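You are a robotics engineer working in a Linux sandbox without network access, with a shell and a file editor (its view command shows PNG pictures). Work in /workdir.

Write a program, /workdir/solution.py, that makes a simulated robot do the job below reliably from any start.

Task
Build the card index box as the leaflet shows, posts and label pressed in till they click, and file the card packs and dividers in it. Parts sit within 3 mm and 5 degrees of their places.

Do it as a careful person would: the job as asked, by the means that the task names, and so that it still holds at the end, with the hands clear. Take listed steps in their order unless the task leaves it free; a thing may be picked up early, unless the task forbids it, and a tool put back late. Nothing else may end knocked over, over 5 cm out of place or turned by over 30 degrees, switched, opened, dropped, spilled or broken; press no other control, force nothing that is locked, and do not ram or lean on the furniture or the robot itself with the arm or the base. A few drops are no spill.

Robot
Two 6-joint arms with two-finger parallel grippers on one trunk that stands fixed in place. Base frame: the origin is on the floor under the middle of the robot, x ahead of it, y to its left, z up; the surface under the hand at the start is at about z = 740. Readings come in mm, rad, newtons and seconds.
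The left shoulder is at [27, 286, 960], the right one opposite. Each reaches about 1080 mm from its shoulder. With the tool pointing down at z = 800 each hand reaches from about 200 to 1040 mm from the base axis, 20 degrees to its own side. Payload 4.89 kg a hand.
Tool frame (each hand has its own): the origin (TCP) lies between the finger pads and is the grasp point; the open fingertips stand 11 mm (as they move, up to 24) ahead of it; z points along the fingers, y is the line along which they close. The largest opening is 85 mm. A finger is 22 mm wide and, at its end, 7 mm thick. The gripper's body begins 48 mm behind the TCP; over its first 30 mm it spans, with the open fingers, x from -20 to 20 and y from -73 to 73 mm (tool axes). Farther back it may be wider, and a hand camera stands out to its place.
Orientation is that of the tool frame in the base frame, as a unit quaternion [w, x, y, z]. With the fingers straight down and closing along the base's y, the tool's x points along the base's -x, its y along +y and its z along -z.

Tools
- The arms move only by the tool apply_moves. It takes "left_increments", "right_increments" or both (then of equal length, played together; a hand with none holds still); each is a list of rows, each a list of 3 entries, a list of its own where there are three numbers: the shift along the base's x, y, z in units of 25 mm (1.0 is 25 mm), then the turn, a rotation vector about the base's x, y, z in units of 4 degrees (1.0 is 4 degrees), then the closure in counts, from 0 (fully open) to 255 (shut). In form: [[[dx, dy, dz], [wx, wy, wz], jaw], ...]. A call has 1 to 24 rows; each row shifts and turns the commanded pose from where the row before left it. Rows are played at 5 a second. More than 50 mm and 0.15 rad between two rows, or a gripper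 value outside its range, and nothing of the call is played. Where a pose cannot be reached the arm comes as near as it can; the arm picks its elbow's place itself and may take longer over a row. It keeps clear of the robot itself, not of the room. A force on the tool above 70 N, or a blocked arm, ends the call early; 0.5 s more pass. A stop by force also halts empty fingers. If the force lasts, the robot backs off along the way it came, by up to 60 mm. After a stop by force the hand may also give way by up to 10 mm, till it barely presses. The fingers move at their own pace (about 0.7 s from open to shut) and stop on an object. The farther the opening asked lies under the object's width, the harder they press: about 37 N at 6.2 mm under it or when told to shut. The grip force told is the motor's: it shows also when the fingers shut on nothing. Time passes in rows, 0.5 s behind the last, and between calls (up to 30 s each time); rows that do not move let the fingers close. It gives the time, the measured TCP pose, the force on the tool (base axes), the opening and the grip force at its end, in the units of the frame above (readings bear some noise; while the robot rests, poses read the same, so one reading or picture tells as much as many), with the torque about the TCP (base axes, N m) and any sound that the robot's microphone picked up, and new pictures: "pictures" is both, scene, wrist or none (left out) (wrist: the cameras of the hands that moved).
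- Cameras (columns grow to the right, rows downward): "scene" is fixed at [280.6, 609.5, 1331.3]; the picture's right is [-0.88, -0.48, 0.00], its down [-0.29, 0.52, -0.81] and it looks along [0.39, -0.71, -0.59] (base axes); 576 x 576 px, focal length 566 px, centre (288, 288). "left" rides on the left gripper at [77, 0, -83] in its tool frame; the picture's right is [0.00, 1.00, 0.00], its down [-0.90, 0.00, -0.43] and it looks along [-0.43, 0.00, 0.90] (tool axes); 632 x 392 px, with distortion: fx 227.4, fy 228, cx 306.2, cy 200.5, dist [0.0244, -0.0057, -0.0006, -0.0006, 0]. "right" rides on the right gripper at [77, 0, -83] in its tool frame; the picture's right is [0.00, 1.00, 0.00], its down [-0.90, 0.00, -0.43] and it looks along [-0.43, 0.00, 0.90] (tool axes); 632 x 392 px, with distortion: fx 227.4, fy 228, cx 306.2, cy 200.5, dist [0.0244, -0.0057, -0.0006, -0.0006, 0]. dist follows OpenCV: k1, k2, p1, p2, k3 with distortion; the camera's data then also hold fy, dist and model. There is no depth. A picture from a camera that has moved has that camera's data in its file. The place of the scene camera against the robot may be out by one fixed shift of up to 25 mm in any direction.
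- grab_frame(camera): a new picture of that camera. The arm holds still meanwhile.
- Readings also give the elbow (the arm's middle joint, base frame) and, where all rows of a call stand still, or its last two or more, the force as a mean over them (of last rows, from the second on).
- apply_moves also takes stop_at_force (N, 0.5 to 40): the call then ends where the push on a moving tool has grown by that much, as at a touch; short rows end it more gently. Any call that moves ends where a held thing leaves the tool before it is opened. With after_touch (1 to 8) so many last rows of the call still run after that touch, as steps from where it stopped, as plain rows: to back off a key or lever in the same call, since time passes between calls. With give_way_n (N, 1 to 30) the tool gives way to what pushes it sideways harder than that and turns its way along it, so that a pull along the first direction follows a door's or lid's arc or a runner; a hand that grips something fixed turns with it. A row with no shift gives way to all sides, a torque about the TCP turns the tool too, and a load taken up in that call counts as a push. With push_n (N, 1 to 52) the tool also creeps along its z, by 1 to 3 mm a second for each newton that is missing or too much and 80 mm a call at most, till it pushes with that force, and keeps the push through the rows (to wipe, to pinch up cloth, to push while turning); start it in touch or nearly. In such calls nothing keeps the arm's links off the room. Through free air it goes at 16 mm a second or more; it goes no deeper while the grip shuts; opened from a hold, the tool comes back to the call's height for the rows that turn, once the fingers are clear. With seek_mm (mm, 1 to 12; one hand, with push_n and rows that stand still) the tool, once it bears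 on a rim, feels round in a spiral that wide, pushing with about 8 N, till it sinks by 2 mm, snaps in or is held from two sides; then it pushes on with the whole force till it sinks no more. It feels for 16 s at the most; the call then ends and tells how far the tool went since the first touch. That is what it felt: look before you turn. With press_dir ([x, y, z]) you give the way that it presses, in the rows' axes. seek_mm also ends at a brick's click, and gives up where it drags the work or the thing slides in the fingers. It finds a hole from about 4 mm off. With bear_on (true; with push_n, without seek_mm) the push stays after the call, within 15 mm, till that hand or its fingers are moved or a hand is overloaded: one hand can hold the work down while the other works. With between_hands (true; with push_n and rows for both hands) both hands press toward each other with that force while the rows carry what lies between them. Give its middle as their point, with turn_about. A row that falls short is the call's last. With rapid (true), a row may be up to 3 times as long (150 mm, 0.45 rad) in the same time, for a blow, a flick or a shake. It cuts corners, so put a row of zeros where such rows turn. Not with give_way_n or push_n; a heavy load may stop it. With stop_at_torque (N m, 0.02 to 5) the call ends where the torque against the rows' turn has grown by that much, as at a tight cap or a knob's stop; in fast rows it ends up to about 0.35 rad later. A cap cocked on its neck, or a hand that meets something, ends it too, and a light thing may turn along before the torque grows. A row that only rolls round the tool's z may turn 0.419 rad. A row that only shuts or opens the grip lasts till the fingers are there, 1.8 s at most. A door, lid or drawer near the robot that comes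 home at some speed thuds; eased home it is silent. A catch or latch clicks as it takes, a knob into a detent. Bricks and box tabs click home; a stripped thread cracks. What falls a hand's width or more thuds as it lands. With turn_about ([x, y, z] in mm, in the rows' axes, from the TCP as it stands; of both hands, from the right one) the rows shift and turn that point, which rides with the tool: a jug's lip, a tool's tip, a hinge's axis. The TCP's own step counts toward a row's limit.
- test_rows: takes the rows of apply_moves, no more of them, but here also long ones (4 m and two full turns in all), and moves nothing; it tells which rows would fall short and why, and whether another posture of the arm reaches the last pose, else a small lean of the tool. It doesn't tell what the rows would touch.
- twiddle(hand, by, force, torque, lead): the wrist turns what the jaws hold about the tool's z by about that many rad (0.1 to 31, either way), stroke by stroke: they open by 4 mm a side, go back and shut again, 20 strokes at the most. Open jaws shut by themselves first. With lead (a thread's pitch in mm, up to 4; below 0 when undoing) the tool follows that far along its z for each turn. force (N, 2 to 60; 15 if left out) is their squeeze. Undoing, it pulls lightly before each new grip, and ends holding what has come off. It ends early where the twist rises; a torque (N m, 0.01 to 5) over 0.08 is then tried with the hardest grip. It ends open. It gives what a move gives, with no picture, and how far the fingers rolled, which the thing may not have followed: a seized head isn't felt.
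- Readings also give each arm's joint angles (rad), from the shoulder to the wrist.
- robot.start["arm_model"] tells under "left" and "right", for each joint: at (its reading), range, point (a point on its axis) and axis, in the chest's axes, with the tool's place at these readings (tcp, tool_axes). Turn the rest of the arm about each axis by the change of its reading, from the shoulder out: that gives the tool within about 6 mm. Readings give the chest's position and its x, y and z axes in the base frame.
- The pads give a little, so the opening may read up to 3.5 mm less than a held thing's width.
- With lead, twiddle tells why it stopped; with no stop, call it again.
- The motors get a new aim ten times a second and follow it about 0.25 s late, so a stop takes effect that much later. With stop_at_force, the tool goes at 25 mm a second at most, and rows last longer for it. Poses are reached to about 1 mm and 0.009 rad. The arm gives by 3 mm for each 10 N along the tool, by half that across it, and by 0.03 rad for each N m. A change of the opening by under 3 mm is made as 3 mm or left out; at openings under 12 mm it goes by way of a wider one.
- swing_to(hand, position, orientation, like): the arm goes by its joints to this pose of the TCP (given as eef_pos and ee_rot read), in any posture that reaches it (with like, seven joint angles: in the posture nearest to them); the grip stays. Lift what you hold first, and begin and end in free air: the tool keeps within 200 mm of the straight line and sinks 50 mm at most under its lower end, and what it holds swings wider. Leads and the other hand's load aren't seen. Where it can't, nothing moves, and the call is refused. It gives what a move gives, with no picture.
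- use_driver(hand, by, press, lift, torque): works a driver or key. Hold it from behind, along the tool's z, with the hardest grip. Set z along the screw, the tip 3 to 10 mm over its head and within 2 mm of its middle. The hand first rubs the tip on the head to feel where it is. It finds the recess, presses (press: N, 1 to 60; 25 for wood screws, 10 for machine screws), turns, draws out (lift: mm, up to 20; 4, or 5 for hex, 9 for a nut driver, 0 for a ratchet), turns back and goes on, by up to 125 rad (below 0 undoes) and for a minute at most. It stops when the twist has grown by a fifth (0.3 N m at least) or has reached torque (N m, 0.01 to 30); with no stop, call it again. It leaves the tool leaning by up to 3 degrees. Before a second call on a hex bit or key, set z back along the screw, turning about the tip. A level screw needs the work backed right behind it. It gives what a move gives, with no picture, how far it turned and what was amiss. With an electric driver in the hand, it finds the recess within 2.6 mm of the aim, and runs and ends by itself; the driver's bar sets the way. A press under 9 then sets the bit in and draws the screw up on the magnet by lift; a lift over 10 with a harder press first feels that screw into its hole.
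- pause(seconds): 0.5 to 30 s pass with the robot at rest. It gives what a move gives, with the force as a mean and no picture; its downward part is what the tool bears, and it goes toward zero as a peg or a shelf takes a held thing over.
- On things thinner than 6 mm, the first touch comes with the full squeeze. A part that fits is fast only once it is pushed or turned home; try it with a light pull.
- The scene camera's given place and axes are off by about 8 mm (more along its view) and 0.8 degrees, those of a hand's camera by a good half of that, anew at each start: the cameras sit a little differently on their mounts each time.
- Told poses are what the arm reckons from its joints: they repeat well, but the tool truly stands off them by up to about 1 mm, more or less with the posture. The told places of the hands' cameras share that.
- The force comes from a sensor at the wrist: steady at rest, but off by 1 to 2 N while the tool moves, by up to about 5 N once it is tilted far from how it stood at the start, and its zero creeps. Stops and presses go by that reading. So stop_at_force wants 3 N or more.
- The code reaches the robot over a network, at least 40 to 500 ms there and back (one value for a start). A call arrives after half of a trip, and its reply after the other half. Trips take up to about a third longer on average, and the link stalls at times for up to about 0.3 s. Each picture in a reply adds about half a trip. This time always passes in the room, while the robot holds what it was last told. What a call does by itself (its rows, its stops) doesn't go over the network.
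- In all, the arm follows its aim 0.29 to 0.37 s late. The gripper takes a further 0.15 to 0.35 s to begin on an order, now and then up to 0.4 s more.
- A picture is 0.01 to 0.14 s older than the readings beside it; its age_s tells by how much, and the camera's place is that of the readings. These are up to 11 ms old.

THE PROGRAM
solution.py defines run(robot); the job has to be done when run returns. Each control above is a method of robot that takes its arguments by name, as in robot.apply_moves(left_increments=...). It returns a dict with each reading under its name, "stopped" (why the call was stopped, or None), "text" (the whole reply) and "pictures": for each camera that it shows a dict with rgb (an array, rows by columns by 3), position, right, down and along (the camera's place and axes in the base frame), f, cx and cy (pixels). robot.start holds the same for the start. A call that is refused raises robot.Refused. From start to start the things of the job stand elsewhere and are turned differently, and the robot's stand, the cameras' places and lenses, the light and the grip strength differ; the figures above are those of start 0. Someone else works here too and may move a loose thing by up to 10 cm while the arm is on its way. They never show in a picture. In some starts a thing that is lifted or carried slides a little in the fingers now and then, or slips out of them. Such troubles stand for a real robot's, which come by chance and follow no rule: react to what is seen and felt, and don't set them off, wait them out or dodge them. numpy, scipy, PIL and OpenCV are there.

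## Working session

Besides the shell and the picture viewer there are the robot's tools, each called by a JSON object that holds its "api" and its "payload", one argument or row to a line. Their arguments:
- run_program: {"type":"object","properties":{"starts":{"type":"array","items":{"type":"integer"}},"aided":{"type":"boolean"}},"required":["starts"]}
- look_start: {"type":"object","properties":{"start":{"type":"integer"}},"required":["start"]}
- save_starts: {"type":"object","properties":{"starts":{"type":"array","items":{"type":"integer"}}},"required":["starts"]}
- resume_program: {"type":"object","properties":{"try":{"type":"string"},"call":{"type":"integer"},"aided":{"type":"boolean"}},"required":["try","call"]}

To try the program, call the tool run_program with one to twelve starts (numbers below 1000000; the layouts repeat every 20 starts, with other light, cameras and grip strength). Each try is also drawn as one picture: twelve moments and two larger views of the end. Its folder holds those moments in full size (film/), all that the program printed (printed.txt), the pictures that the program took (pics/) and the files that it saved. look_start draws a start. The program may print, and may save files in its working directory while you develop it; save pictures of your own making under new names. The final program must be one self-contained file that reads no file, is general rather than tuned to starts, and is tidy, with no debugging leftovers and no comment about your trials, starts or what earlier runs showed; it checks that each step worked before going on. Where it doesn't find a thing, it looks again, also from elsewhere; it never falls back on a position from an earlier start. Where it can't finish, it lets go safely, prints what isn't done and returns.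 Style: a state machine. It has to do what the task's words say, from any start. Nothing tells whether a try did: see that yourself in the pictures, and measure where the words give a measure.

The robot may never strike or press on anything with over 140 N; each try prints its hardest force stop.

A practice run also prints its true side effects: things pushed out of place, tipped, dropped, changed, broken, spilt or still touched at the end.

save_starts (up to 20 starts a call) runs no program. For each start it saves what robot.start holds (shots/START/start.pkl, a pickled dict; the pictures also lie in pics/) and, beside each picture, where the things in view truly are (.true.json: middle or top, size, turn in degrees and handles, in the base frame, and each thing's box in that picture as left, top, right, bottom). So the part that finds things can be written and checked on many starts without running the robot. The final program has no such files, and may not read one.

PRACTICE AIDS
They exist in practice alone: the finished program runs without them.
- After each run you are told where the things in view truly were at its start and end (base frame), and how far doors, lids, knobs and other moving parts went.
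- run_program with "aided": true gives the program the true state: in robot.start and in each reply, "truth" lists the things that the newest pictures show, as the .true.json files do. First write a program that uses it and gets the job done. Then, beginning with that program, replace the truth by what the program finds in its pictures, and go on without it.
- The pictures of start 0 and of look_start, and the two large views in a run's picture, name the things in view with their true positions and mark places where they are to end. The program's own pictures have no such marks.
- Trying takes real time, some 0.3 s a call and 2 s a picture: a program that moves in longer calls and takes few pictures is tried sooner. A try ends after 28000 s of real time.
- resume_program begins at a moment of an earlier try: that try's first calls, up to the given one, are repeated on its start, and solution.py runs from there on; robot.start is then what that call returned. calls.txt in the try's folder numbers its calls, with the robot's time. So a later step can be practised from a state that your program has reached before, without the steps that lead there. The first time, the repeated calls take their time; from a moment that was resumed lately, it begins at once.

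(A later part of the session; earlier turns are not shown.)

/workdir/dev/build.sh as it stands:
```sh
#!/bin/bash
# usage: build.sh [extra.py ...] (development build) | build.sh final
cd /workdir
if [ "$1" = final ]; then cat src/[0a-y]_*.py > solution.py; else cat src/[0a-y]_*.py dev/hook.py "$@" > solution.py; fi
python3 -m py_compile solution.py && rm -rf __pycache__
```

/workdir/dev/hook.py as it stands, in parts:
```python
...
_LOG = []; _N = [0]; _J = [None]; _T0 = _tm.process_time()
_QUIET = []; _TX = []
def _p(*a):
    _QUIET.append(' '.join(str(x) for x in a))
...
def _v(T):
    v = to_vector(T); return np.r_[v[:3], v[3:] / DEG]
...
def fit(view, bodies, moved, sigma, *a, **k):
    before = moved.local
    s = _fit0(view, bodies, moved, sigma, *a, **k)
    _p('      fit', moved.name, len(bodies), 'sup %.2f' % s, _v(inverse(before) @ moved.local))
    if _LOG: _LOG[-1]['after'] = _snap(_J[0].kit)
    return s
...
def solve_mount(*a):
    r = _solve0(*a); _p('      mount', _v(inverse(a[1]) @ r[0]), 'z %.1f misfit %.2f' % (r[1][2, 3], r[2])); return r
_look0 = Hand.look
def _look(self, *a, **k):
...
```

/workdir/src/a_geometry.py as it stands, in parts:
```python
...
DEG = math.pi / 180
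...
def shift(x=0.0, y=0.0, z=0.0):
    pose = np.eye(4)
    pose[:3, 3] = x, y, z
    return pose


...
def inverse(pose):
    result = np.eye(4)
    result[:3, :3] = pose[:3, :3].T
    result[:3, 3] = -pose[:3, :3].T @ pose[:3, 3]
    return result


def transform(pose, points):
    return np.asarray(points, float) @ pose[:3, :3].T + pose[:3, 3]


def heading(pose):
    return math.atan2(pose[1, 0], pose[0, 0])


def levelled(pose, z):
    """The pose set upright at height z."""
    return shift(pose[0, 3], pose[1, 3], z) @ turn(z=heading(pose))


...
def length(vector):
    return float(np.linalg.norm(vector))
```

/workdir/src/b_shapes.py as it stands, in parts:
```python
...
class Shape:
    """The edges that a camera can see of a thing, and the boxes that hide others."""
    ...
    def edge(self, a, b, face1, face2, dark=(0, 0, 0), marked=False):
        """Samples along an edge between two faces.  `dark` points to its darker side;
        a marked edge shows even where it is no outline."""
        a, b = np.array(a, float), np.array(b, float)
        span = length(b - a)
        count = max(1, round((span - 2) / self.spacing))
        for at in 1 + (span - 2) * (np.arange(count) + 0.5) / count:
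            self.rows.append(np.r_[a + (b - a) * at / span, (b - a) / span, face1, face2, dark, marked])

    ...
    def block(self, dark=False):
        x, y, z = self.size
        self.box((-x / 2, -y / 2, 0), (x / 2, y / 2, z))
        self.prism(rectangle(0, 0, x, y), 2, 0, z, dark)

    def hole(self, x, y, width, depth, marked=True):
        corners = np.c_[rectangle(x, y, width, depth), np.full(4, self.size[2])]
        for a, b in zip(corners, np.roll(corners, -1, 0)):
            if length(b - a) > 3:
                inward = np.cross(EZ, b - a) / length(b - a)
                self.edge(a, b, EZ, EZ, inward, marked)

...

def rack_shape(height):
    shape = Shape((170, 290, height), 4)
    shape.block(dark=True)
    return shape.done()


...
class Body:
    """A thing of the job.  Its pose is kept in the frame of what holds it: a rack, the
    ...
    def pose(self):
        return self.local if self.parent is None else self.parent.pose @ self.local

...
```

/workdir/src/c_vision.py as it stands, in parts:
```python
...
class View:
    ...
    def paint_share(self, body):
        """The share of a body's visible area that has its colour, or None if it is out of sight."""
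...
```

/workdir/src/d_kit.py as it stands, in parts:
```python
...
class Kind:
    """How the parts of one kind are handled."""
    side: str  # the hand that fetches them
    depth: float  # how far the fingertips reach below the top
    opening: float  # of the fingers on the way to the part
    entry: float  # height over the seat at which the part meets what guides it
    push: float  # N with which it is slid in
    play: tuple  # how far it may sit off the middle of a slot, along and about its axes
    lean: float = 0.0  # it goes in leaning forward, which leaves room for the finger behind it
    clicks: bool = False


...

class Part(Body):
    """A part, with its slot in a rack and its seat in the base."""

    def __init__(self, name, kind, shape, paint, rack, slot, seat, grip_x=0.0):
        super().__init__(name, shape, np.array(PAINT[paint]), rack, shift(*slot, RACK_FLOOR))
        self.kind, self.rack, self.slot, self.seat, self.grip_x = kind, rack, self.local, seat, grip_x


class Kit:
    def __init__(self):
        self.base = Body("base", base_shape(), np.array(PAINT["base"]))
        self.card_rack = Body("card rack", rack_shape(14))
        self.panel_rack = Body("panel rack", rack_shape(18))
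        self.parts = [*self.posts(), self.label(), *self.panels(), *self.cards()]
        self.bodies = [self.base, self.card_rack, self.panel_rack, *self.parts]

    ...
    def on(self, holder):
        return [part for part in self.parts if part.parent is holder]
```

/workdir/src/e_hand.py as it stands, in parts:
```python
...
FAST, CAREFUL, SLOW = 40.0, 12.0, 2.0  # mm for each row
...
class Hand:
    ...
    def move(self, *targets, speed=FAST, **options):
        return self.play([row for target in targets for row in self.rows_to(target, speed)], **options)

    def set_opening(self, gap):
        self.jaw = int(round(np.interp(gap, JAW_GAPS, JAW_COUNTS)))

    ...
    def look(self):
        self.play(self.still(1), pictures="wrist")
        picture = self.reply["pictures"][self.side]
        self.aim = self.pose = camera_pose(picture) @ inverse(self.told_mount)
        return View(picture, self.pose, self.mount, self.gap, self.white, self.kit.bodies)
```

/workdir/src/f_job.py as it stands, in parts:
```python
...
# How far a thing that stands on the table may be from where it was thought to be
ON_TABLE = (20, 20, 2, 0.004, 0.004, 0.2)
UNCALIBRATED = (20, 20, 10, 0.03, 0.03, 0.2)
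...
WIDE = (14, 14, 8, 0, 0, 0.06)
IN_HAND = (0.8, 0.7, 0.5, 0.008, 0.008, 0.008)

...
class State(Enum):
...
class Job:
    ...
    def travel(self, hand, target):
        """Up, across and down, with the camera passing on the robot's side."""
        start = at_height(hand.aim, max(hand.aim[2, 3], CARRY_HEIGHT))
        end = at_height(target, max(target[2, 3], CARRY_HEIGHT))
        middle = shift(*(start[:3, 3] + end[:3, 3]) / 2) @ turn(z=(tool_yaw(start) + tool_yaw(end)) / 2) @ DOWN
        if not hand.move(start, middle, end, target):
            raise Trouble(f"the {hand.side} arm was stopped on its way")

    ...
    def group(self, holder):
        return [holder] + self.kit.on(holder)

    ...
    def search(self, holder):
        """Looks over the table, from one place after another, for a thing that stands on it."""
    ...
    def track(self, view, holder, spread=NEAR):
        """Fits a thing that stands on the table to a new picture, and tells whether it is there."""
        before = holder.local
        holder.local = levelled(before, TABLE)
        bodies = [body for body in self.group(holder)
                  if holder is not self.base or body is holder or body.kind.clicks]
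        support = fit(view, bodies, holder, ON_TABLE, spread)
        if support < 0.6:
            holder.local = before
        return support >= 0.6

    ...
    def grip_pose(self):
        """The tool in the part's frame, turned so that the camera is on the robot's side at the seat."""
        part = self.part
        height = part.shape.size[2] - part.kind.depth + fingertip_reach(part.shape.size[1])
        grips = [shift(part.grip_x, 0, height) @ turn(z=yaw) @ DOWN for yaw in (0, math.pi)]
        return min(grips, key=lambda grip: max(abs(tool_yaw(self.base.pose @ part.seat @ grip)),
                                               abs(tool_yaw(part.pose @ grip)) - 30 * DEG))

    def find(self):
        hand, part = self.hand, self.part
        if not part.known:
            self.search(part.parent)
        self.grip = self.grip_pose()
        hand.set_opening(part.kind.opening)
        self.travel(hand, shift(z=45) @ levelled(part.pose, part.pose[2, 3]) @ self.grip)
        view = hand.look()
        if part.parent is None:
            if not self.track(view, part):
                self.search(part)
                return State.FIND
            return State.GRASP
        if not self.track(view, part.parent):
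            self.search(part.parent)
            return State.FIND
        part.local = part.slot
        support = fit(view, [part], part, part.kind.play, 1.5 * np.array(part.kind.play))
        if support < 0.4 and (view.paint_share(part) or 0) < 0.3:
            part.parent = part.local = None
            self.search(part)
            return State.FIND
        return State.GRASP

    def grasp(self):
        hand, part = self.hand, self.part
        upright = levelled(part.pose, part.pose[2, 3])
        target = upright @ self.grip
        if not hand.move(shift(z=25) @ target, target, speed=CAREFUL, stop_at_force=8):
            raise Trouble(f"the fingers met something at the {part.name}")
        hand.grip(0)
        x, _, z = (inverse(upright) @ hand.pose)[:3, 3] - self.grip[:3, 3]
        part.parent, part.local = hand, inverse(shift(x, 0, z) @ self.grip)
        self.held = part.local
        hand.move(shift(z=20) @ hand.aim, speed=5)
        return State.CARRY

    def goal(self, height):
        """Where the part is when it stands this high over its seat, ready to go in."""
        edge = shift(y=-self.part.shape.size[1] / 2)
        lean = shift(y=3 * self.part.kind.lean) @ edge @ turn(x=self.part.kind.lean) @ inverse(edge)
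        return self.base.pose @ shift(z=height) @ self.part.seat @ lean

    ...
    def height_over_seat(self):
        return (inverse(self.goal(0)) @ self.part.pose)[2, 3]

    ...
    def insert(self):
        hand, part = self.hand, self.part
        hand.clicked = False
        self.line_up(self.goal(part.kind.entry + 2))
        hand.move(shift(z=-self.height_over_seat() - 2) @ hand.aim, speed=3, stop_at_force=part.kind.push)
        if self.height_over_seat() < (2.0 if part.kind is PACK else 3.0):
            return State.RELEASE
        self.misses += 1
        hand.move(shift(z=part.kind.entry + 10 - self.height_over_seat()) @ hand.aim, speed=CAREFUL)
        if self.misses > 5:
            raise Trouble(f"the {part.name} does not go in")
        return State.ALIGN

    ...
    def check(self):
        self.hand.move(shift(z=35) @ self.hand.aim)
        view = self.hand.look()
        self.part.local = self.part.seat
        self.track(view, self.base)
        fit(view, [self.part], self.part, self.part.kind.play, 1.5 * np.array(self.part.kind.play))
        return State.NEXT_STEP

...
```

```bash
cd /workdir; python3 - <<'E'
p='src/b_shapes.py'; s=open(p).read()
s=s.replace('''def rack_shape(height):
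    shape = Shape((170, 290, height), 4)
    shape.block(dark=True)
''','''def rack_shape(height, parts):
    shape = Shape((170, 290, height), 3)
    shape.block(dark=True)
    for part in parts:
        shape.hole(*part.slot[:2, 3], *(part.shape.size[:2] + part.kind.slack))
''')
s=s.replace('''        count = max(1, round((span - 2) / self.spacing))
        for at in 1 + (span - 2) * (np.arange(count) + 0.5) / count:''','''        margin = min(1.0, span / 4)
        count = max(2, round((span - 2 * margin) / self.spacing))
        for at in margin + (span - 2 * margin) * (np.arange(count) + 0.5) / count:''')
open(p,'w').write(s)
p='src/d_kit.py'; s=open(p).read()
a=s.index("    play: tuple"); b=s.index("class Part(")
s=s[:a]+'''    slack: tuple  # by how much its slot in the rack is longer and wider
    sway: float  # how far it may lean in a slot
    lean: float = 0.0  # it goes in leaning forward, which leaves room for the finger behind it
    clicks: bool = False


POST = Kind("right", 22, 32, 8, 9, (1.5, 1.5), 0.01, clicks=True)
LABEL = Kind("right", 14, 22, 8, 8, (1.5, 1.0), 0.03, clicks=True)
PANEL = Kind("left", 17, 20, 60, 7, (2.0, 0.6), 0.05)
PACK = Kind("right", 11, 36, 4, 5, (4.0, 4.0), 0.005, lean=7 * DEG)
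DIVIDER = Kind("left", 14, 20, 8, 5, (2.0, 0.6), 0.05)


'''+s[b:]
s=s.replace('''Body("card rack", rack_shape(14))''','''Body("card rack", None)''').replace('''Body("panel rack", rack_shape(18))''','''Body("panel rack", None)''')
s=s.replace('''        self.bodies = [''','''        for rack, height in ((self.card_rack, 14), (self.panel_rack, 18)):
            rack.shape = rack_shape(height, self.on(rack))
        self.bodies = [''')
open(p,'w').write(s)

p='src/f_job.py'; s=open(p).read()
s=s.replace('''        bodies = [body for body in self.group(holder)
                  if holder is not self.base or body is holder or body.kind.clicks]
''','''        bodies = [holder] + [part for part in self.kit.on(holder) if part.kind.sway < 0.04]
''')
a=s.index('    def find(self):'); b=s.index('    def grasp(self):')
s=s[:a]+'''    def fit_standing(self, view, part):
        """Fits a part that stands in a slot or on the table."""
        sway = part.kind.sway
        return fit(view, [part], part, (3, 1, 0.7, sway, 0.002, 0.01), (5, 2, 0, 1.2 * sway, 0, 0.01))

    def find(self):
        hand, part = self.hand, self.part
        if not part.known:
            self.search(part.parent)
        self.grip = self.grip_pose()
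        hand.set_opening(part.kind.opening)
        above = levelled(part.pose, part.pose[2, 3]) @ shift(-part.grip_x, 0, 45) @ self.grip
        aside = -50 * np.sign(above[0, 1])
        self.travel(hand, above @ shift(-35 if part.shape.size[0] > 100 else 0, aside, 0))
        view = hand.look()
        if part.parent is None:
            if not self.track(view, part):
                self.search(part)
                return State.FIND
            return State.GRASP
        if not self.track(view, part.parent):
            self.search(part.parent)
            return State.FIND
        part.local = part.slot
        support = self.fit_standing(view, part)
        if support < 0.4 and (view.paint_share(part) or 0) < 0.3:
            part.parent = part.local = None
            self.search(part)
            return State.FIND
        return State.GRASP

'''+s[b:]
s=s.replace('''        if not hand.move(shift(z=25) @ target, target, speed=CAREFUL, stop_at_force=8):''','''        hand.move(shift(z=45) @ target, speed=25)
        if not hand.move(target, speed=5, stop_at_force=8):''')
s=s.replace("IN_HAND = (0.8, 0.7, 0.5, 0.008, 0.008, 0.008)","IN_HAND = (0.4, 0.7, 0.3, 0.008, 0.004, 0.008)")
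s=s.replace("if self.height_over_seat() < (2.0 if part.kind is PACK else 3.0):","if self.height_over_seat() < (5.5 if part.kind.clicks else 2.0):")
s=s.replace("fit(view, [self.part], self.part, self.part.kind.play, 1.5 * np.array(self.part.kind.play))","self.fit_standing(view, self.part)")
s=s.replace('''        support = fit(view, bodies, holder, ON_TABLE, spread)
        if support < 0.6:
            holder.local = before
        return support >= 0.6''','''        support = fit(view, bodies, holder, ON_TABLE, spread)
        if support < 0.55:
            holder.local = before
        return support >= 0.55''')
s=s.replace("ON_TABLE = (20, 20, 2, 0.004, 0.004, 0.2)","ON_TABLE = (20, 20, 1, 0.003, 0.003, 0.2)")
open(p,'w').write(s)

p='dev/hook.py'; s=open(p).read()
s=s.replace('''        return r
    setattr(Job, name, g)''','''        if name in ('find', 'carry', 'align', 'check') and _LOG and _LOG[-1]['truth'] and self.part.known:
            _p('  -> truth', _truth(self.part), 'base', _truth(self.base))
        return r
    setattr(Job, name, g)
def _truth(b):
    c = transform(b.pose, [0, 0, b.shape.size[2] / 2])
    T = [t for t in _LOG[-1]['truth'] if sorted(t['size']) == sorted(b.shape.size.tolist())]
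    if not T: return None
    t = min(T, key=lambda t: length(t['centre'] - c))
    return np.round(np.r_[(t['centre'] - c) @ b.pose[:3, :3], (t['yaw'] - heading(b.pose) / DEG + 90) % 180 - 90, t['tilt']], 1)''')
s=s.replace('''        hand.move(shift(z=-self''','''        hand.move(shift(z=-self''')
s+='''
_h0 = Job.height_over_seat
def _h(self):
    v = _v(inverse(self.goal(0)) @ self.part.pose)
    line = '    at %s' % v
    if _QUIET[-1] != line: _p(line)
    return _h0(self)
Job.height_over_seat = _h
'''
open(p,'w').write(s)
E
cat > dev/flow.py <<'E'
import sys,glob,re
for d in sorted(glob.glob('/workdir/runs/%s_start*'%sys.argv[1]),key=lambda d:int(d.split('start')[1])):
    out=[];cur=[];name=''
    for l in open(d+'/trace.txt'):
        if l[0]==' ' or not l.strip(): continue
        w=l.split()
        if w[0]=='NEXT_STEP':
            if cur and ''.join(cur) not in ('FGCAIRK','FGCAIRPK','c'): out.append(name+':'+''.join(cur))
            cur=[]; continue
        name=' '.join(w[1:]); cur.append({'CHECK':'K','CALIBRATE':'c','FINISH':'end'}.get(w[0],w[0][0]) if w[0] in 'CHECK CALIBRATE FINISH FIND GRASP CARRY ALIGN INSERT RELEASE PRESS'.split() else '('+w[0].lower()+')')
    out.append(name+':'+''.join(cur))
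    print(d.split('_start')[1],' | '.join(out),'||',open(d+'/printed.txt').read().strip().replace('\n',' '))
E
dev/build.sh
```

```text
(no output)
```

{"api": "run_program", "payload": {
  "starts": [0,1,2,3,4,5],
  "aided": true
}}

```text
start 0: the program ran to its end; ended at 659 s after 309 calls; force stops 0; side effects: index cards blue is still touched; picture: runs/012_start0/film.png
truly, at the start (base frame, mm): index box base middle [601.0, 23.0, 748.0], turned -134.0 degrees; long box panel middle [530.0, 255.0, 775.0], turned -90.0 degrees; short box panel middle [572.0, 255.0, 775.0], turned -90.0 degrees; long box panel middle [614.0, 255.0, 775.0], turned -90.0 degrees; short box panel middle [656.0, 255.0, 775.0], turned -90.0 degrees; red divider middle [695.0, 255.0, 795.0], turned -90.0 degrees; blue divider middle [737.0, 255.0, 795.0], turned -90.0 degrees; green divider middle [779.0, 255.0, 795.0], turned -90.0 degrees; pink card pack middle [769.0, -215.0, 784.0], turned -90.0 degrees; blue card pack middle [713.0, -215.0, 784.0], turned -90.0 degrees; green card pack middle [657.0, -215.0, 784.0], turned -90.0 degrees; grooved corner post middle [595.0, -149.0, 780.0], turned -90.0 degrees; grooved corner post middle [595.0, -193.0, 780.0], turned -90.0 degrees; grooved corner post middle [595.0, -237.0, 780.0], turned -90.0 degrees; grooved corner post middle [595.0, -281.0, 780.0], turned -90.0 degrees; brass label holder middle [537.0, -215.0, 763.0], turned -90.0 degrees
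truly, at the end (base frame, mm): index box base middle [600.0, 22.0, 748.0], turned -134.0 degrees; long box panel middle [651.0, -26.0, 785.0], turned -134.0 degrees; short box panel middle [658.0, 71.0, 785.0], turned -44.0 degrees; long box panel middle [561.0, 60.0, 785.0], turned -134.0 degrees; short box panel middle [554.0, -37.0, 785.0], turned 136.0 degrees; red divider middle [695.0, 255.0, 795.0], turned -90.0 degrees; blue divider middle [737.0, 255.0, 795.0], turned -90.0 degrees; green divider middle [618.0, 5.0, 797.0], turned -134.0 degrees; pink card pack middle [769.0, -215.0, 784.0], turned -90.0 degrees; blue card pack middle [606.0, 17.0, 882.0], turned -134.0 degrees; green card pack middle [635.0, -11.0, 790.0], turned -134.0 degrees; grooved corner post middle [702.0, 28.0, 782.0], turned -134.0 degrees; grooved corner post middle [598.0, -80.0, 782.0], turned -134.0 degrees; grooved corner post middle [613.0, 114.0, 782.0], turned -135.0 degrees; grooved corner post middle [509.0, 6.0, 782.0], turned -134.0 degrees; brass label holder middle [547.0, 74.0, 765.0], turned -134.0 degrees
Stopped: the blue pack met something over the base.
cpu 19 s, 309 calls, 64 looks

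start 1: the program ran to its end; ended at 770 s after 349 calls; force stops 0; side effects: index cards blue is still touched; picture: runs/012_start1/film.png
truly, at the start (base frame, mm): index box base middle [643.0, -7.0, 748.0], turned 93.0 degrees; long box panel middle [530.0, 255.0, 775.0], turned -90.0 degrees; short box panel middle [572.0, 255.0, 775.0], turned -90.0 degrees; long box panel middle [614.0, 255.0, 775.0], turned -90.0 degrees; short box panel middle [656.0, 255.0, 775.0], turned -90.0 degrees; red divider middle [695.0, 255.0, 795.0], turned -90.0 degrees; blue divider middle [737.0, 255.0, 795.0], turned -90.0 degrees; green divider middle [779.0, 255.0, 795.0], turned -90.0 degrees; pink card pack middle [769.0, -215.0, 784.0], turned -90.0 degrees; blue card pack middle [713.0, -215.0, 784.0], turned -90.0 degrees; green card pack middle [657.0, -215.0, 784.0], turned -90.0 degrees; grooved corner post middle [595.0, -149.0, 780.0], turned -90.0 degrees; grooved corner post middle [595.0, -193.0, 780.0], turned -90.0 degrees; grooved corner post middle [595.0, -237.0, 780.0], turned -90.0 degrees; grooved corner post middle [595.0, -281.0, 780.0], turned -90.0 degrees; brass label holder middle [537.0, -215.0, 763.0], turned -90.0 degrees
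truly, at the end (base frame, mm): index box base middle [644.0, -7.0, 748.0], turned 93.0 degrees; long box panel middle [574.0, -11.0, 785.0], turned 93.0 degrees; short box panel middle [641.0, -82.0, 785.0], turned -177.0 degrees; long box panel middle [698.0, -4.0, 785.0], turned 93.0 degrees; short box panel middle [632.0, 67.0, 785.0], turned 3.0 degrees; red divider middle [695.0, 255.0, 795.0], turned -90.0 degrees; blue divider middle [737.0, 255.0, 795.0], turned -90.0 degrees; green divider middle [619.0, -8.0, 797.0], turned 93.0 degrees; pink card pack middle [769.0, -215.0, 784.0], turned -90.0 degrees; blue card pack middle [638.0, -8.0, 882.0], turned 94.0 degrees; green card pack middle [597.0, -10.0, 790.0], turned 93.0 degrees; grooved corner post middle [578.0, -86.0, 782.0], turned 93.0 degrees; grooved corner post middle [570.0, 64.0, 782.0], turned 93.0 degrees; grooved corner post middle [702.0, -79.0, 782.0], turned 93.0 degrees; grooved corner post middle [694.0, 71.0, 782.0], turned 93.0 degrees; brass label holder middle [718.0, -3.0, 765.0], turned 93.0 degrees
Stopped: the blue pack met something over the base.
cpu 19 s, 349 calls, 67 looks

start 2: the program ran to its end; ended at 351 s after 185 calls; force stops 0; side effects: index post is still touched; picture: runs/012_start2/film.png
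truly, at the start (base frame, mm): index box base middle [621.0, -85.0, 748.0], turned 64.0 degrees; long box panel middle [480.0, 155.0, 775.0], turned -90.0 degrees; short box panel middle [522.0, 155.0, 775.0], turned -90.0 degrees; long box panel middle [564.0, 155.0, 775.0], turned -90.0 degrees; short box panel middle [606.0, 155.0, 775.0], turned -90.0 degrees; red divider middle [645.0, 155.0, 795.0], turned -90.0 degrees; blue divider middle [687.0, 155.0, 795.0], turned -90.0 degrees; green divider middle [729.0, 155.0, 795.0], turned -90.0 degrees; pink card pack middle [719.0, -315.0, 784.0], turned -90.0 degrees; blue card pack middle [663.0, -315.0, 784.0], turned -90.0 degrees; green card pack middle [607.0, -315.0, 784.0], turned -90.0 degrees; grooved corner post middle [545.0, -249.0, 780.0], turned -90.0 degrees; grooved corner post middle [545.0, -293.0, 780.0], turned -90.0 degrees; grooved corner post middle [545.0, -337.0, 780.0], turned -90.0 degrees; grooved corner post middle [545.0, -381.0, 780.0], turned -90.0 degrees; brass label holder middle [487.0, -315.0, 763.0], turned -90.0 degrees
truly, at the end (base frame, mm): index box base middle [620.0, -86.0, 748.0], turned 64.0 degrees; long box panel middle [480.0, 155.0, 775.0], turned -90.0 degrees; short box panel middle [522.0, 155.0, 775.0], turned -90.0 degrees; long box panel middle [564.0, 155.0, 775.0], turned -90.0 degrees; short box panel middle [606.0, 155.0, 775.0], turned -90.0 degrees; red divider middle [645.0, 155.0, 795.0], turned -90.0 degrees; blue divider middle [687.0, 155.0, 795.0], turned -90.0 degrees; green divider middle [729.0, 155.0, 795.0], turned -90.0 degrees; pink card pack middle [719.0, -315.0, 784.0], turned -90.0 degrees; blue card pack middle [663.0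, -315.0, 784.0], turned -90.0 degrees; green card pack middle [607.0, -315.0, 784.0], turned -90.0 degrees; grooved corner post middle [525.0, -123.0, 782.0], turned 66.0 degrees; grooved corner post middle [590.0, 12.0, 782.0], turned 64.0 degrees; grooved corner post middle [701.0, -43.0, 802.0], turned 64.0 degrees; index box leaflet middle [875.0, -80.0, 873.0], turned -90.0 degrees; panel rack middle [605.0, 155.0, 749.0], turned -90.0 degrees
Stopped: the post 4 does not go in.
cpu 11 s, 185 calls, 36 looks

start 3: the program ran to its end; ended at 897 s after 442 calls; force stops 0; side effects: none; picture: runs/012_start3/film.png
truly, at the start (base frame, mm): index box base middle [655.0, 27.0, 748.0], turned -140.0 degrees; long box panel middle [530.0, 255.0, 775.0], turned -90.0 degrees; short box panel middle [572.0, 255.0, 775.0], turned -90.0 degrees; long box panel middle [614.0, 255.0, 775.0], turned -90.0 degrees; short box panel middle [656.0, 255.0, 775.0], turned -90.0 degrees; red divider middle [695.0, 255.0, 795.0], turned -90.0 degrees; blue divider middle [737.0, 255.0, 795.0], turned -90.0 degrees; green divider middle [779.0, 255.0, 795.0], turned -90.0 degrees; pink card pack middle [769.0, -215.0, 784.0], turned -90.0 degrees; blue card pack middle [776.0, -312.0, 778.0], turned -180.0 degrees; green card pack middle [657.0, -215.0, 784.0], turned -90.0 degrees; grooved corner post middle [595.0, -149.0, 780.0], turned -90.0 degrees; grooved corner post middle [595.0, -193.0, 780.0], turned -90.0 degrees; grooved corner post middle [595.0, -237.0, 780.0], turned -90.0 degrees; grooved corner post middle [595.0, -281.0, 780.0], turned -90.0 degrees; brass label holder middle [537.0, -215.0, 763.0], turned -90.0 degrees
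truly, at the end (base frame, mm): index box base middle [655.0, 27.0, 748.0], turned -140.0 degrees; long box panel middle [700.0, -26.0, 785.0], turned -140.0 degrees; short box panel middle [717.0, 70.0, 785.0], turned -50.0 degrees; long box panel middle [620.0, 69.0, 785.0], turned -140.0 degrees; short box panel middle [603.0, -27.0, 785.0], turned 130.0 degrees; red divider middle [624.0, 63.0, 797.0], turned -140.0 degrees; blue divider middle [653.0, 29.0, 797.0], turned -140.0 degrees; green divider middle [676.0, 3.0, 797.0], turned -140.0 degrees; pink card pack middle [640.0, 45.0, 790.0], turned -140.0 degrees; blue card pack middle [663.0, 18.0, 790.0], turned 40.0 degrees; green card pack middle [686.0, -10.0, 790.0], turned -140.0 degrees; grooved corner post middle [757.0, 22.0, 782.0], turned -140.0 degrees; grooved corner post middle [643.0, -75.0, 782.0], turned -140.0 degrees; grooved corner post middle [677.0, 117.0, 782.0], turned -140.0 degrees; grooved corner post middle [563.0, 20.0, 782.0], turned -140.0 degrees; brass label holder middle [607.0, 83.0, 765.0], turned -140.0 degrees
cpu 26 s, 442 calls, 86 looks

start 4: the program ran to its end; ended at 628 s after 327 calls; force stops 0; side effects: index divider green is still touched; picture: runs/012_start4/film.png
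truly, at the start (base frame, mm): index box base middle [561.0, -41.0, 748.0], turned 29.0 degrees; long box panel middle [481.0, 209.0, 775.0], turned -91.0 degrees; short box panel middle [523.0, 209.0, 775.0], turned -91.0 degrees; long box panel middle [565.0, 208.0, 775.0], turned -91.0 degrees; short box panel middle [607.0, 208.0, 775.0], turned -91.0 degrees; red divider middle [645.0, 207.0, 795.0], turned -91.0 degrees; blue divider middle [688.0, 207.0, 795.0], turned -91.0 degrees; green divider middle [730.0, 206.0, 795.0], turned -91.0 degrees; pink card pack middle [719.0, -265.0, 784.0], turned -90.0 degrees; blue card pack middle [663.0, -265.0, 784.0], turned -90.0 degrees; green card pack middle [607.0, -265.0, 784.0], turned -90.0 degrees; grooved corner post middle [545.0, -199.0, 780.0], turned -90.0 degrees; grooved corner post middle [545.0, -243.0, 780.0], turned -90.0 degrees; grooved corner post middle [545.0, -287.0, 780.0], turned -90.0 degrees; grooved corner post middle [545.0, -331.0, 780.0], turned -90.0 degrees; brass label holder middle [487.0, -265.0, 763.0], turned -90.0 degrees
truly, at the end (base frame, mm): index box base middle [559.0, -43.0, 748.0], turned 28.0 degrees; long box panel middle [527.0, 19.0, 785.0], turned 28.0 degrees; short box panel middle [490.0, -71.0, 785.0], turned 118.0 degrees; long box panel middle [585.0, -91.0, 785.0], turned 28.0 degrees; short box panel middle [622.0, 0.0, 785.0], turned -62.0 degrees; red divider middle [645.0, 207.0, 795.0], turned -91.0 degrees; blue divider middle [687.0, 207.0, 795.0], turned -91.0 degrees; green divider middle [547.0, -16.0, 817.0], turned 28.0 degrees; pink card pack middle [719.0, -265.0, 784.0], turned -90.0 degrees; blue card pack middle [663.0, -265.0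, 784.0], turned -90.0 degrees; green card pack middle [537.0, -1.0, 790.0], turned 28.0 degrees; grooved corner post middle [461.0, -16.0, 782.0], turned 28.0 degrees; grooved corner post middle [593.0, 54.0, 782.0], turned 28.0 degrees; grooved corner post middle [519.0, -126.0, 782.0], turned 28.0 degrees; grooved corner post middle [651.0, -55.0, 782.0], turned 28.0 degrees; brass label holder middle [595.0, -108.0, 765.0], turned 28.0 degrees
Stopped: the green divider does not go in.
cpu 19 s, 327 calls, 65 looks

start 5: the program ran to its end; ended at 647 s after 323 calls; force stops 0; side effects: index divider green is still touched; picture: runs/012_start5/film.png
truly, at the start (base frame, mm): index box base middle [663.0, 11.0, 748.0], turned -165.0 degrees; long box panel middle [533.0, 259.0, 775.0], turned -89.0 degrees; short box panel middle [575.0, 260.0, 775.0], turned -89.0 degrees; long box panel middle [618.0, 261.0, 775.0], turned -89.0 degrees; short box panel middle [659.0, 261.0, 775.0], turned -89.0 degrees; red divider middle [698.0, 262.0, 795.0], turned -89.0 degrees; blue divider middle [740.0, 263.0, 795.0], turned -89.0 degrees; green divider middle [782.0, 264.0, 795.0], turned -89.0 degrees; pink card pack middle [769.0, -215.0, 784.0], turned -90.0 degrees; blue card pack middle [713.0, -215.0, 784.0], turned -90.0 degrees; green card pack middle [657.0, -215.0, 784.0], turned -90.0 degrees; grooved corner post middle [595.0, -149.0, 780.0], turned -90.0 degrees; grooved corner post middle [595.0, -193.0, 780.0], turned -90.0 degrees; grooved corner post middle [595.0, -237.0, 780.0], turned -90.0 degrees; grooved corner post middle [595.0, -281.0, 780.0], turned -90.0 degrees; brass label holder middle [537.0, -215.0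, 763.0], turned -90.0 degrees
truly, at the end (base frame, mm): index box base middle [662.0, 11.0, 748.0], turned -165.0 degrees; long box panel middle [680.0, -57.0, 785.0], turned -165.0 degrees; short box panel middle [737.0, 22.0, 785.0], turned -75.0 degrees; long box panel middle [649.0, 63.0, 785.0], turned -165.0 degrees; short box panel middle [592.0, -16.0, 785.0], turned 105.0 degrees; red divider middle [698.0, 262.0, 795.0], turned -89.0 degrees; blue divider middle [740.0, 263.0, 795.0], turned -89.0 degrees; green divider middle [669.0, -18.0, 812.0], turned -166.0 degrees; pink card pack middle [769.0, -215.0, 784.0], turned -90.0 degrees; blue card pack middle [713.0, -215.0, 784.0], turned -90.0 degrees; green card pack middle [675.0, -35.0, 790.0], turned -165.0 degrees; grooved corner post middle [752.0, -38.0, 782.0], turned -165.0 degrees; grooved corner post middle [607.0, -76.0, 782.0], turned -165.0 degrees; grooved corner post middle [721.0, 82.0, 782.0], turned -165.0 degrees; grooved corner post middle [576.0, 44.0, 782.0], turned -166.0 degrees; brass label holder middle [643.0, 83.0, 765.0], turned -165.0 degrees
Stopped: the green divider does not go in.
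cpu 19 s, 323 calls, 64 looks
```

```bash
cd /workdir; python3 dev/flow.py 012; for s in 0 1 2 3 4 5; do echo "== $s"; awk '/^[A-Z]/{n=$2" "$3; st=$1} st=="INSERT" && /^   #/{c++} st=="INSERT" && /^    at/{k++; a=$0} st=="INSERT" && /stop_at_force/{getline; gsub(/ +/," "); printf "%s:%s n=%d\n", n,$0,c; c=0}' runs/012_start$s/trace.txt | paste - - | cut -c1-200; done
```

```text
0 post 1:FGCAIAIRPK | post 2:FGCAIAIRPK | blue pack:FGCA || Stopped: the blue pack met something over the base. cpu 19 s, 309 calls, 64 looks
1 left panel:FGCAIAIRK | green divider:FGCAIAIAIAIAIRK | blue pack:FGCA || Stopped: the blue pack met something over the base. cpu 19 s, 349 calls, 67 looks
2 post 3:FGCAIAIRPK | post 4:FGCAIAIAIAIAIAI || Stopped: the post 4 does not go in. cpu 11 s, 185 calls, 36 looks
3 label holder:FGCAIAIRPK | back panel:FGCAIAIRK | blue pack:FFGCAIAIRK | blue divider:FGCAIAIAIAIRK | red divider:FGCAIAIRK | red divider:end || cpu 26 s, 442 calls, 86 looks
4 post 4:FGCAIAIRPK | green divider:FGCAIAIAIAIAIAI || Stopped: the green divider does not go in. cpu 19 s, 327 calls, 65 looks
5 green divider:FGCAIAIAIAIAIAI || Stopped: the green divider does not go in. cpu 19 s, 323 calls, 64 looks
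== 0
post 1: at [-0.52 -0.48 5.62 0.07 -0.01 0.31] n=4	post 1: at [-0.12 -0.47 -0.14 0.3 -0.01 -0.07] n=5
post 2: at [-0.2 -0.28 5.95 0.16 -0.02 0.03] n=3	post 2: at [-0.53 -0.38 0.16 0.32 -0.03 -0.04] n=8
post 3: at [-0.15 -0.54 0.28 0.04 0.16 -0.5 ] n=2	post 4: at [-0.16 -0.28 0.4 0.38 0.13 -0.3 ] n=4
label holder: at [-0.36 -0.61 0.92 -0.13 0.15 -0.08] n=9	back panel: at [-0.34 -0.22 -0.44 -0.14 0.12 0.24] n=9
front panel: at [ 0.08 0.28 0.01 0.04 -0.04 0.08] n=9	left panel: at [-0.01 -0.52 0.19 0.15 0.07 0.02] n=9
right panel: at [-0.04 0.41 0.16 -0.01 -0.01 0.01] n=9	green pack: at [-0.13 -0.08 0.41 0.25 -0. -0.07] n=4
green divider: at [-0.3 0.64 0.49 0.4 0.22 0.16] n=2	
== 1
post 1: at [-0.07 0.29 -0.12 -0.08 -0.19 0.05] n=3	post 2: at [ 0.08 -0.13 0.01 -0.18 0.05 -0.14] n=8
post 3: at [-0.36 0.3 -0.03 0.33 -0.03 -0.21] n=7	post 4: at [ 0.31 0.08 -0.23 -0.36 -0.06 0.09] n=5
label holder: at [ 0.34 -0.29 0.39 0.21 0.07 -0.36] n=3	back panel: at [ 0.41 0.36 -0.05 -0.09 0.19 -0.06] n=9
front panel: at [-0.1 0.6 -0.34 0.28 0.14 0. ] n=5	left panel: at [-0.21 0.83 59.59 -0.17 0.33 0.14] n=9
left panel: at [ 0.43 -0.03 0.31 -0.03 -0.11 -0.02] n=10	right panel: at [-0.29 -0.01 0.69 -0.01 0.02 0.16] n=6
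green pack: at [ 0.26 0.13 0.03 0.1 -0.46 -0.07] n=3	green divider: at [-0.24 -0.09 8.31 0.43 -0.13 0.03] n=3
green divider: at [-0.07 0.18 9.1 0.18 0.22 0.08] n=7	green divider: at [-0.1 0.1 8.26 0.35 -0.11 -0.02] n=4
green divider: at [ 0.04 -0.19 8.6 0.09 0.21 0.13] n=4	green divider: at [-0.39 0.47 0.56 0.2 -0.02 -0.1 ] n=10
== 2
post 1: at [ 0.46 0.05 4.91 0.33 0.18 -0.14] n=3	post 2: at [ 0.12 0.1 -0.47 -0.18 -0.23 0.27] n=9
post 3: at [-0.11 -0.25 6.27 -0.03 0.1 0.49] n=5	post 3: at [ 0.87 -0.38 5.26 0.04 -0.43 0.09] n=10
post 4: at [-0.16 -0.24 6.04 -0.04 0. 0.25] n=6	post 4: at [ 0.55 -0.51 5.89 0.1 -0.01 0.22] n=10
post 4: at [ 0.27 -0.14 6.05 0.11 -0.03 -0.29] n=7	post 4: at [0.78 0.05 5.9 0.05 0. 0.24] n=9
post 4: at [ 0.35 -0.46 5.95 0.06 0.04 0.21] n=3	post 4: at [ 0.37 -0.15 5.94 0.05 0.02 -0.29] n=3
== 3
post 1: at [-0.54 -0.04 -0.18 -0.27 -0.23 0.1 ] n=7	post 2: at [-0.44 0.02 -0.04 0.27 -0.28 0.03] n=8
post 3: at [-0.16 -0.25 -0.19 -0.04 -0.3 -0.09] n=5	post 4: at [-0.28 -0.33 -0.69 0.22 -0.01 -0.06] n=9
label holder: at [ 0.86 -0.58 7.44 -0.14 0.09 -0.16] n=9	label holder: at [-0.43 0.18 0.58 0.01 -0.05 0.06] n=5
back panel: at [-0.19 0.04 57.07 -0.26 -0.11 0.09] n=4	back panel: at [ 0.53 -0.02 -0.27 0.26 -0.29 -0.11] n=10
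front panel: at [ 0.16 0.15 -0.37 -0.12 -0.24 0.03] n=4	left panel: at [-0.27 -0.16 0.11 -0.31 0.12 0.17] n=9
right panel: at [ 0.01 -0.21 -0.23 0.41 -0.08 -0.11] n=5	green pack: at [-0.09 -0.01 -0.48 -0.03 0.02 0.02] n=4
green divider: at [ 0.59 -0.25 -0.95 0.11 -0.13 0.14] n=3	blue pack: at [ 0.04 0.33 3.14 0.11 -0.15 0.29] n=9
blue pack: at [ 0.36 -0.19 0.22 0.04 -0.12 -0.11] n=7	blue divider: at [-0.15 0.46 7.34 0.1 -0.19 0.03] n=3
blue divider: at [-0.07 0.29 7.34 0.11 -0.2 0.06] n=10	blue divider: at [0.43 0.32 7.53 0.09 0.09 0.07] n=7
blue divider: at [ 0.06 -0.23 -0.71 -0.39 0.11 0.03] n=4	pink pack: at [-0.08 -0.27 -0. -0.22 0.19 0.17] n=5
red divider: at [0.46 0.6 7.93 0.03 0.05 0.17] n=3	red divider: at [ 0.41 0.02 0.12 -0.07 0.06 0.2 ] n=10
== 4
post 1: at [-0.48 -0.11 -0.26 0.06 0.2 0.02] n=8	post 2: at [ 0.13 -0.41 -0.28 0.2 0.02 0.31] n=9
post 3: at [ 0.33 0.15 3.48 0.32 0.19 -0.16] n=4	post 4: at [ 0.34 -0.29 5.62 0. -0.11 -0.14] n=3
post 4: at [ 0.5 -0.28 4.16 0.14 0.26 0.51] n=7	label holder: at [ 0.03 0.12 -0.12 0.2 0.23 -0.06] n=4
back panel: at [-0.1 0.33 -0.18 -0.06 0.48 0.36] n=9	front panel: at [ 0.44 0.52 -0.7 -0.25 0.11 0.18] n=9
left panel: at [-0.21 -0.97 0.05 -0.33 0.24 0. ] n=9	right panel: at [-0.07 0.7 0.27 0.34 -0.15 -0.02] n=2
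green pack: at [-0.49 0.19 -0.01 0.19 -0.23 -0.12] n=7	green divider: at [-0.38 0.01 6.22 0.42 -0.16 0.03] n=9
green divider: at [ 0.21 -0.23 6.67 0.08 0.21 0.02] n=5	green divider: at [-0.15 0.17 6.56 -0.26 -0.08 0.07] n=3
green divider: at [-0.05 -0.51 6.38 0.04 0.23 0.03] n=3	green divider: at [-1.16 -0.21 4.66 -0.37 0.07 0.04] n=4
green divider: at [-0.36 -0.52 6.19 0.27 -0.1 0.02] n=4	
== 5
post 1: at [ 0.02 0.2 0.12 0.03 -0.03 -0.03] n=2	post 2: at [-0.17 -0.25 0.33 -0.26 0.05 -0.05] n=9
post 3: at [-0.09 -0.11 0.19 -0.04 -0.02 0.28] n=2	post 4: at [-0.27 0.27 0.02 0.26 -0.03 -0.14] n=4
label holder: at [-0.21 -0.04 0.46 -0. -0.09 0.3 ] n=7	back panel: at [ 0.26 -0.02 -0.47 0.13 0.08 -0.23] n=9
front panel: at [-0.38 0.38 -0.06 0.1 -0.06 -0.18] n=9	left panel: at [-0.21 0.21 0.23 0.02 -0. 0.09] n=7
right panel: at [-0.32 0.19 -0.11 -0.08 0.06 -0.14] n=9	green pack: at [-0.41 0.04 0.51 -0.06 -0.06 0.06] n=2
green divider: at [ 0.48 -0.07 10.76 0.16 0.15 0.11] n=3	green divider: at [-0.83 0.84 3.11 -0.04 0.23 0.02] n=10
green divider: at [ 0. 0.38 10.33 0.33 -0.31 -0.18] n=4	green divider: at [ 0.15 0.18 10.63 -0.13 0.22 -0.05] n=6
green divider: at [ 0.07 0.22 10.21 -0.13 0.04 -0. ] n=5	green divider: at [-0.46 0.06 2.67 0.21 0.18 -0.27] n=10
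```

View /workdir/runs/012_start3/film.png

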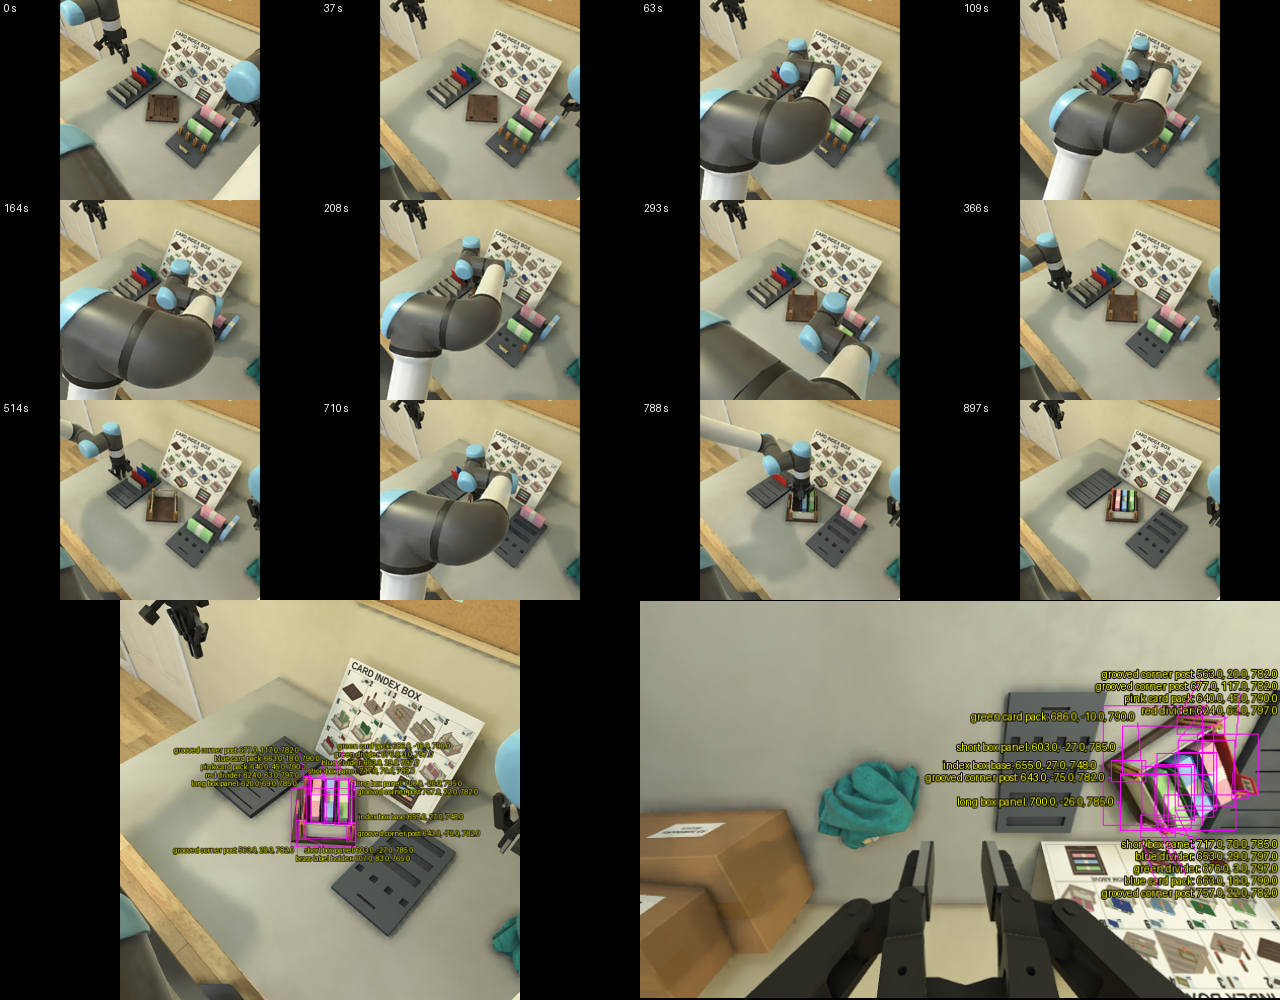

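```bash
cd /workdir; ls; ls src dev runs | head -150; wc -l src/*.py; cat dev/build.sh
```

```text
dev
pics
runs
shots
solution.py
src
start0
dev:
brief.py
build.sh
cam.py
draw.py
fit0.py
flow.py
he0.py
hook.py
lib.py
pnp.pkl
rect.py
show.py
t1.py
t2.py
t3.py
t4.py
x1.py
xlib.py

runs:
002_start1
003_start9
004_start9
005_start9
006_start0
007_start0
007_start1
007_start10
007_start12
007_start13
007_start16
007_start17
007_start19
007_start2
007_start3
007_start4
007_start6
008_start0
009_start0
010_start0
010_start21
011_start0
011_start1
011_start2
012_start0
012_start1
012_start2
012_start3
012_start4
012_start5

src:
a_geometry.py
b_shapes.py
c_vision.py
d_kit.py
e_hand.py
f_job.py
   68 src/a_geometry.py
  173 src/b_shapes.py
  282 src/c_vision.py
   83 src/d_kit.py
   73 src/e_hand.py
  329 src/f_job.py
 1008 total
#!/bin/bash
# usage: build.sh [extra.py ...] (development build) | build.sh final
cd /workdir
if [ "$1" = final ]; then cat src/[0a-y]_*.py > solution.py; else cat src/[0a-y]_*.py dev/hook.py "$@" > solution.py; fi
python3 -m py_compile solution.py && rm -rf __pycache__
```

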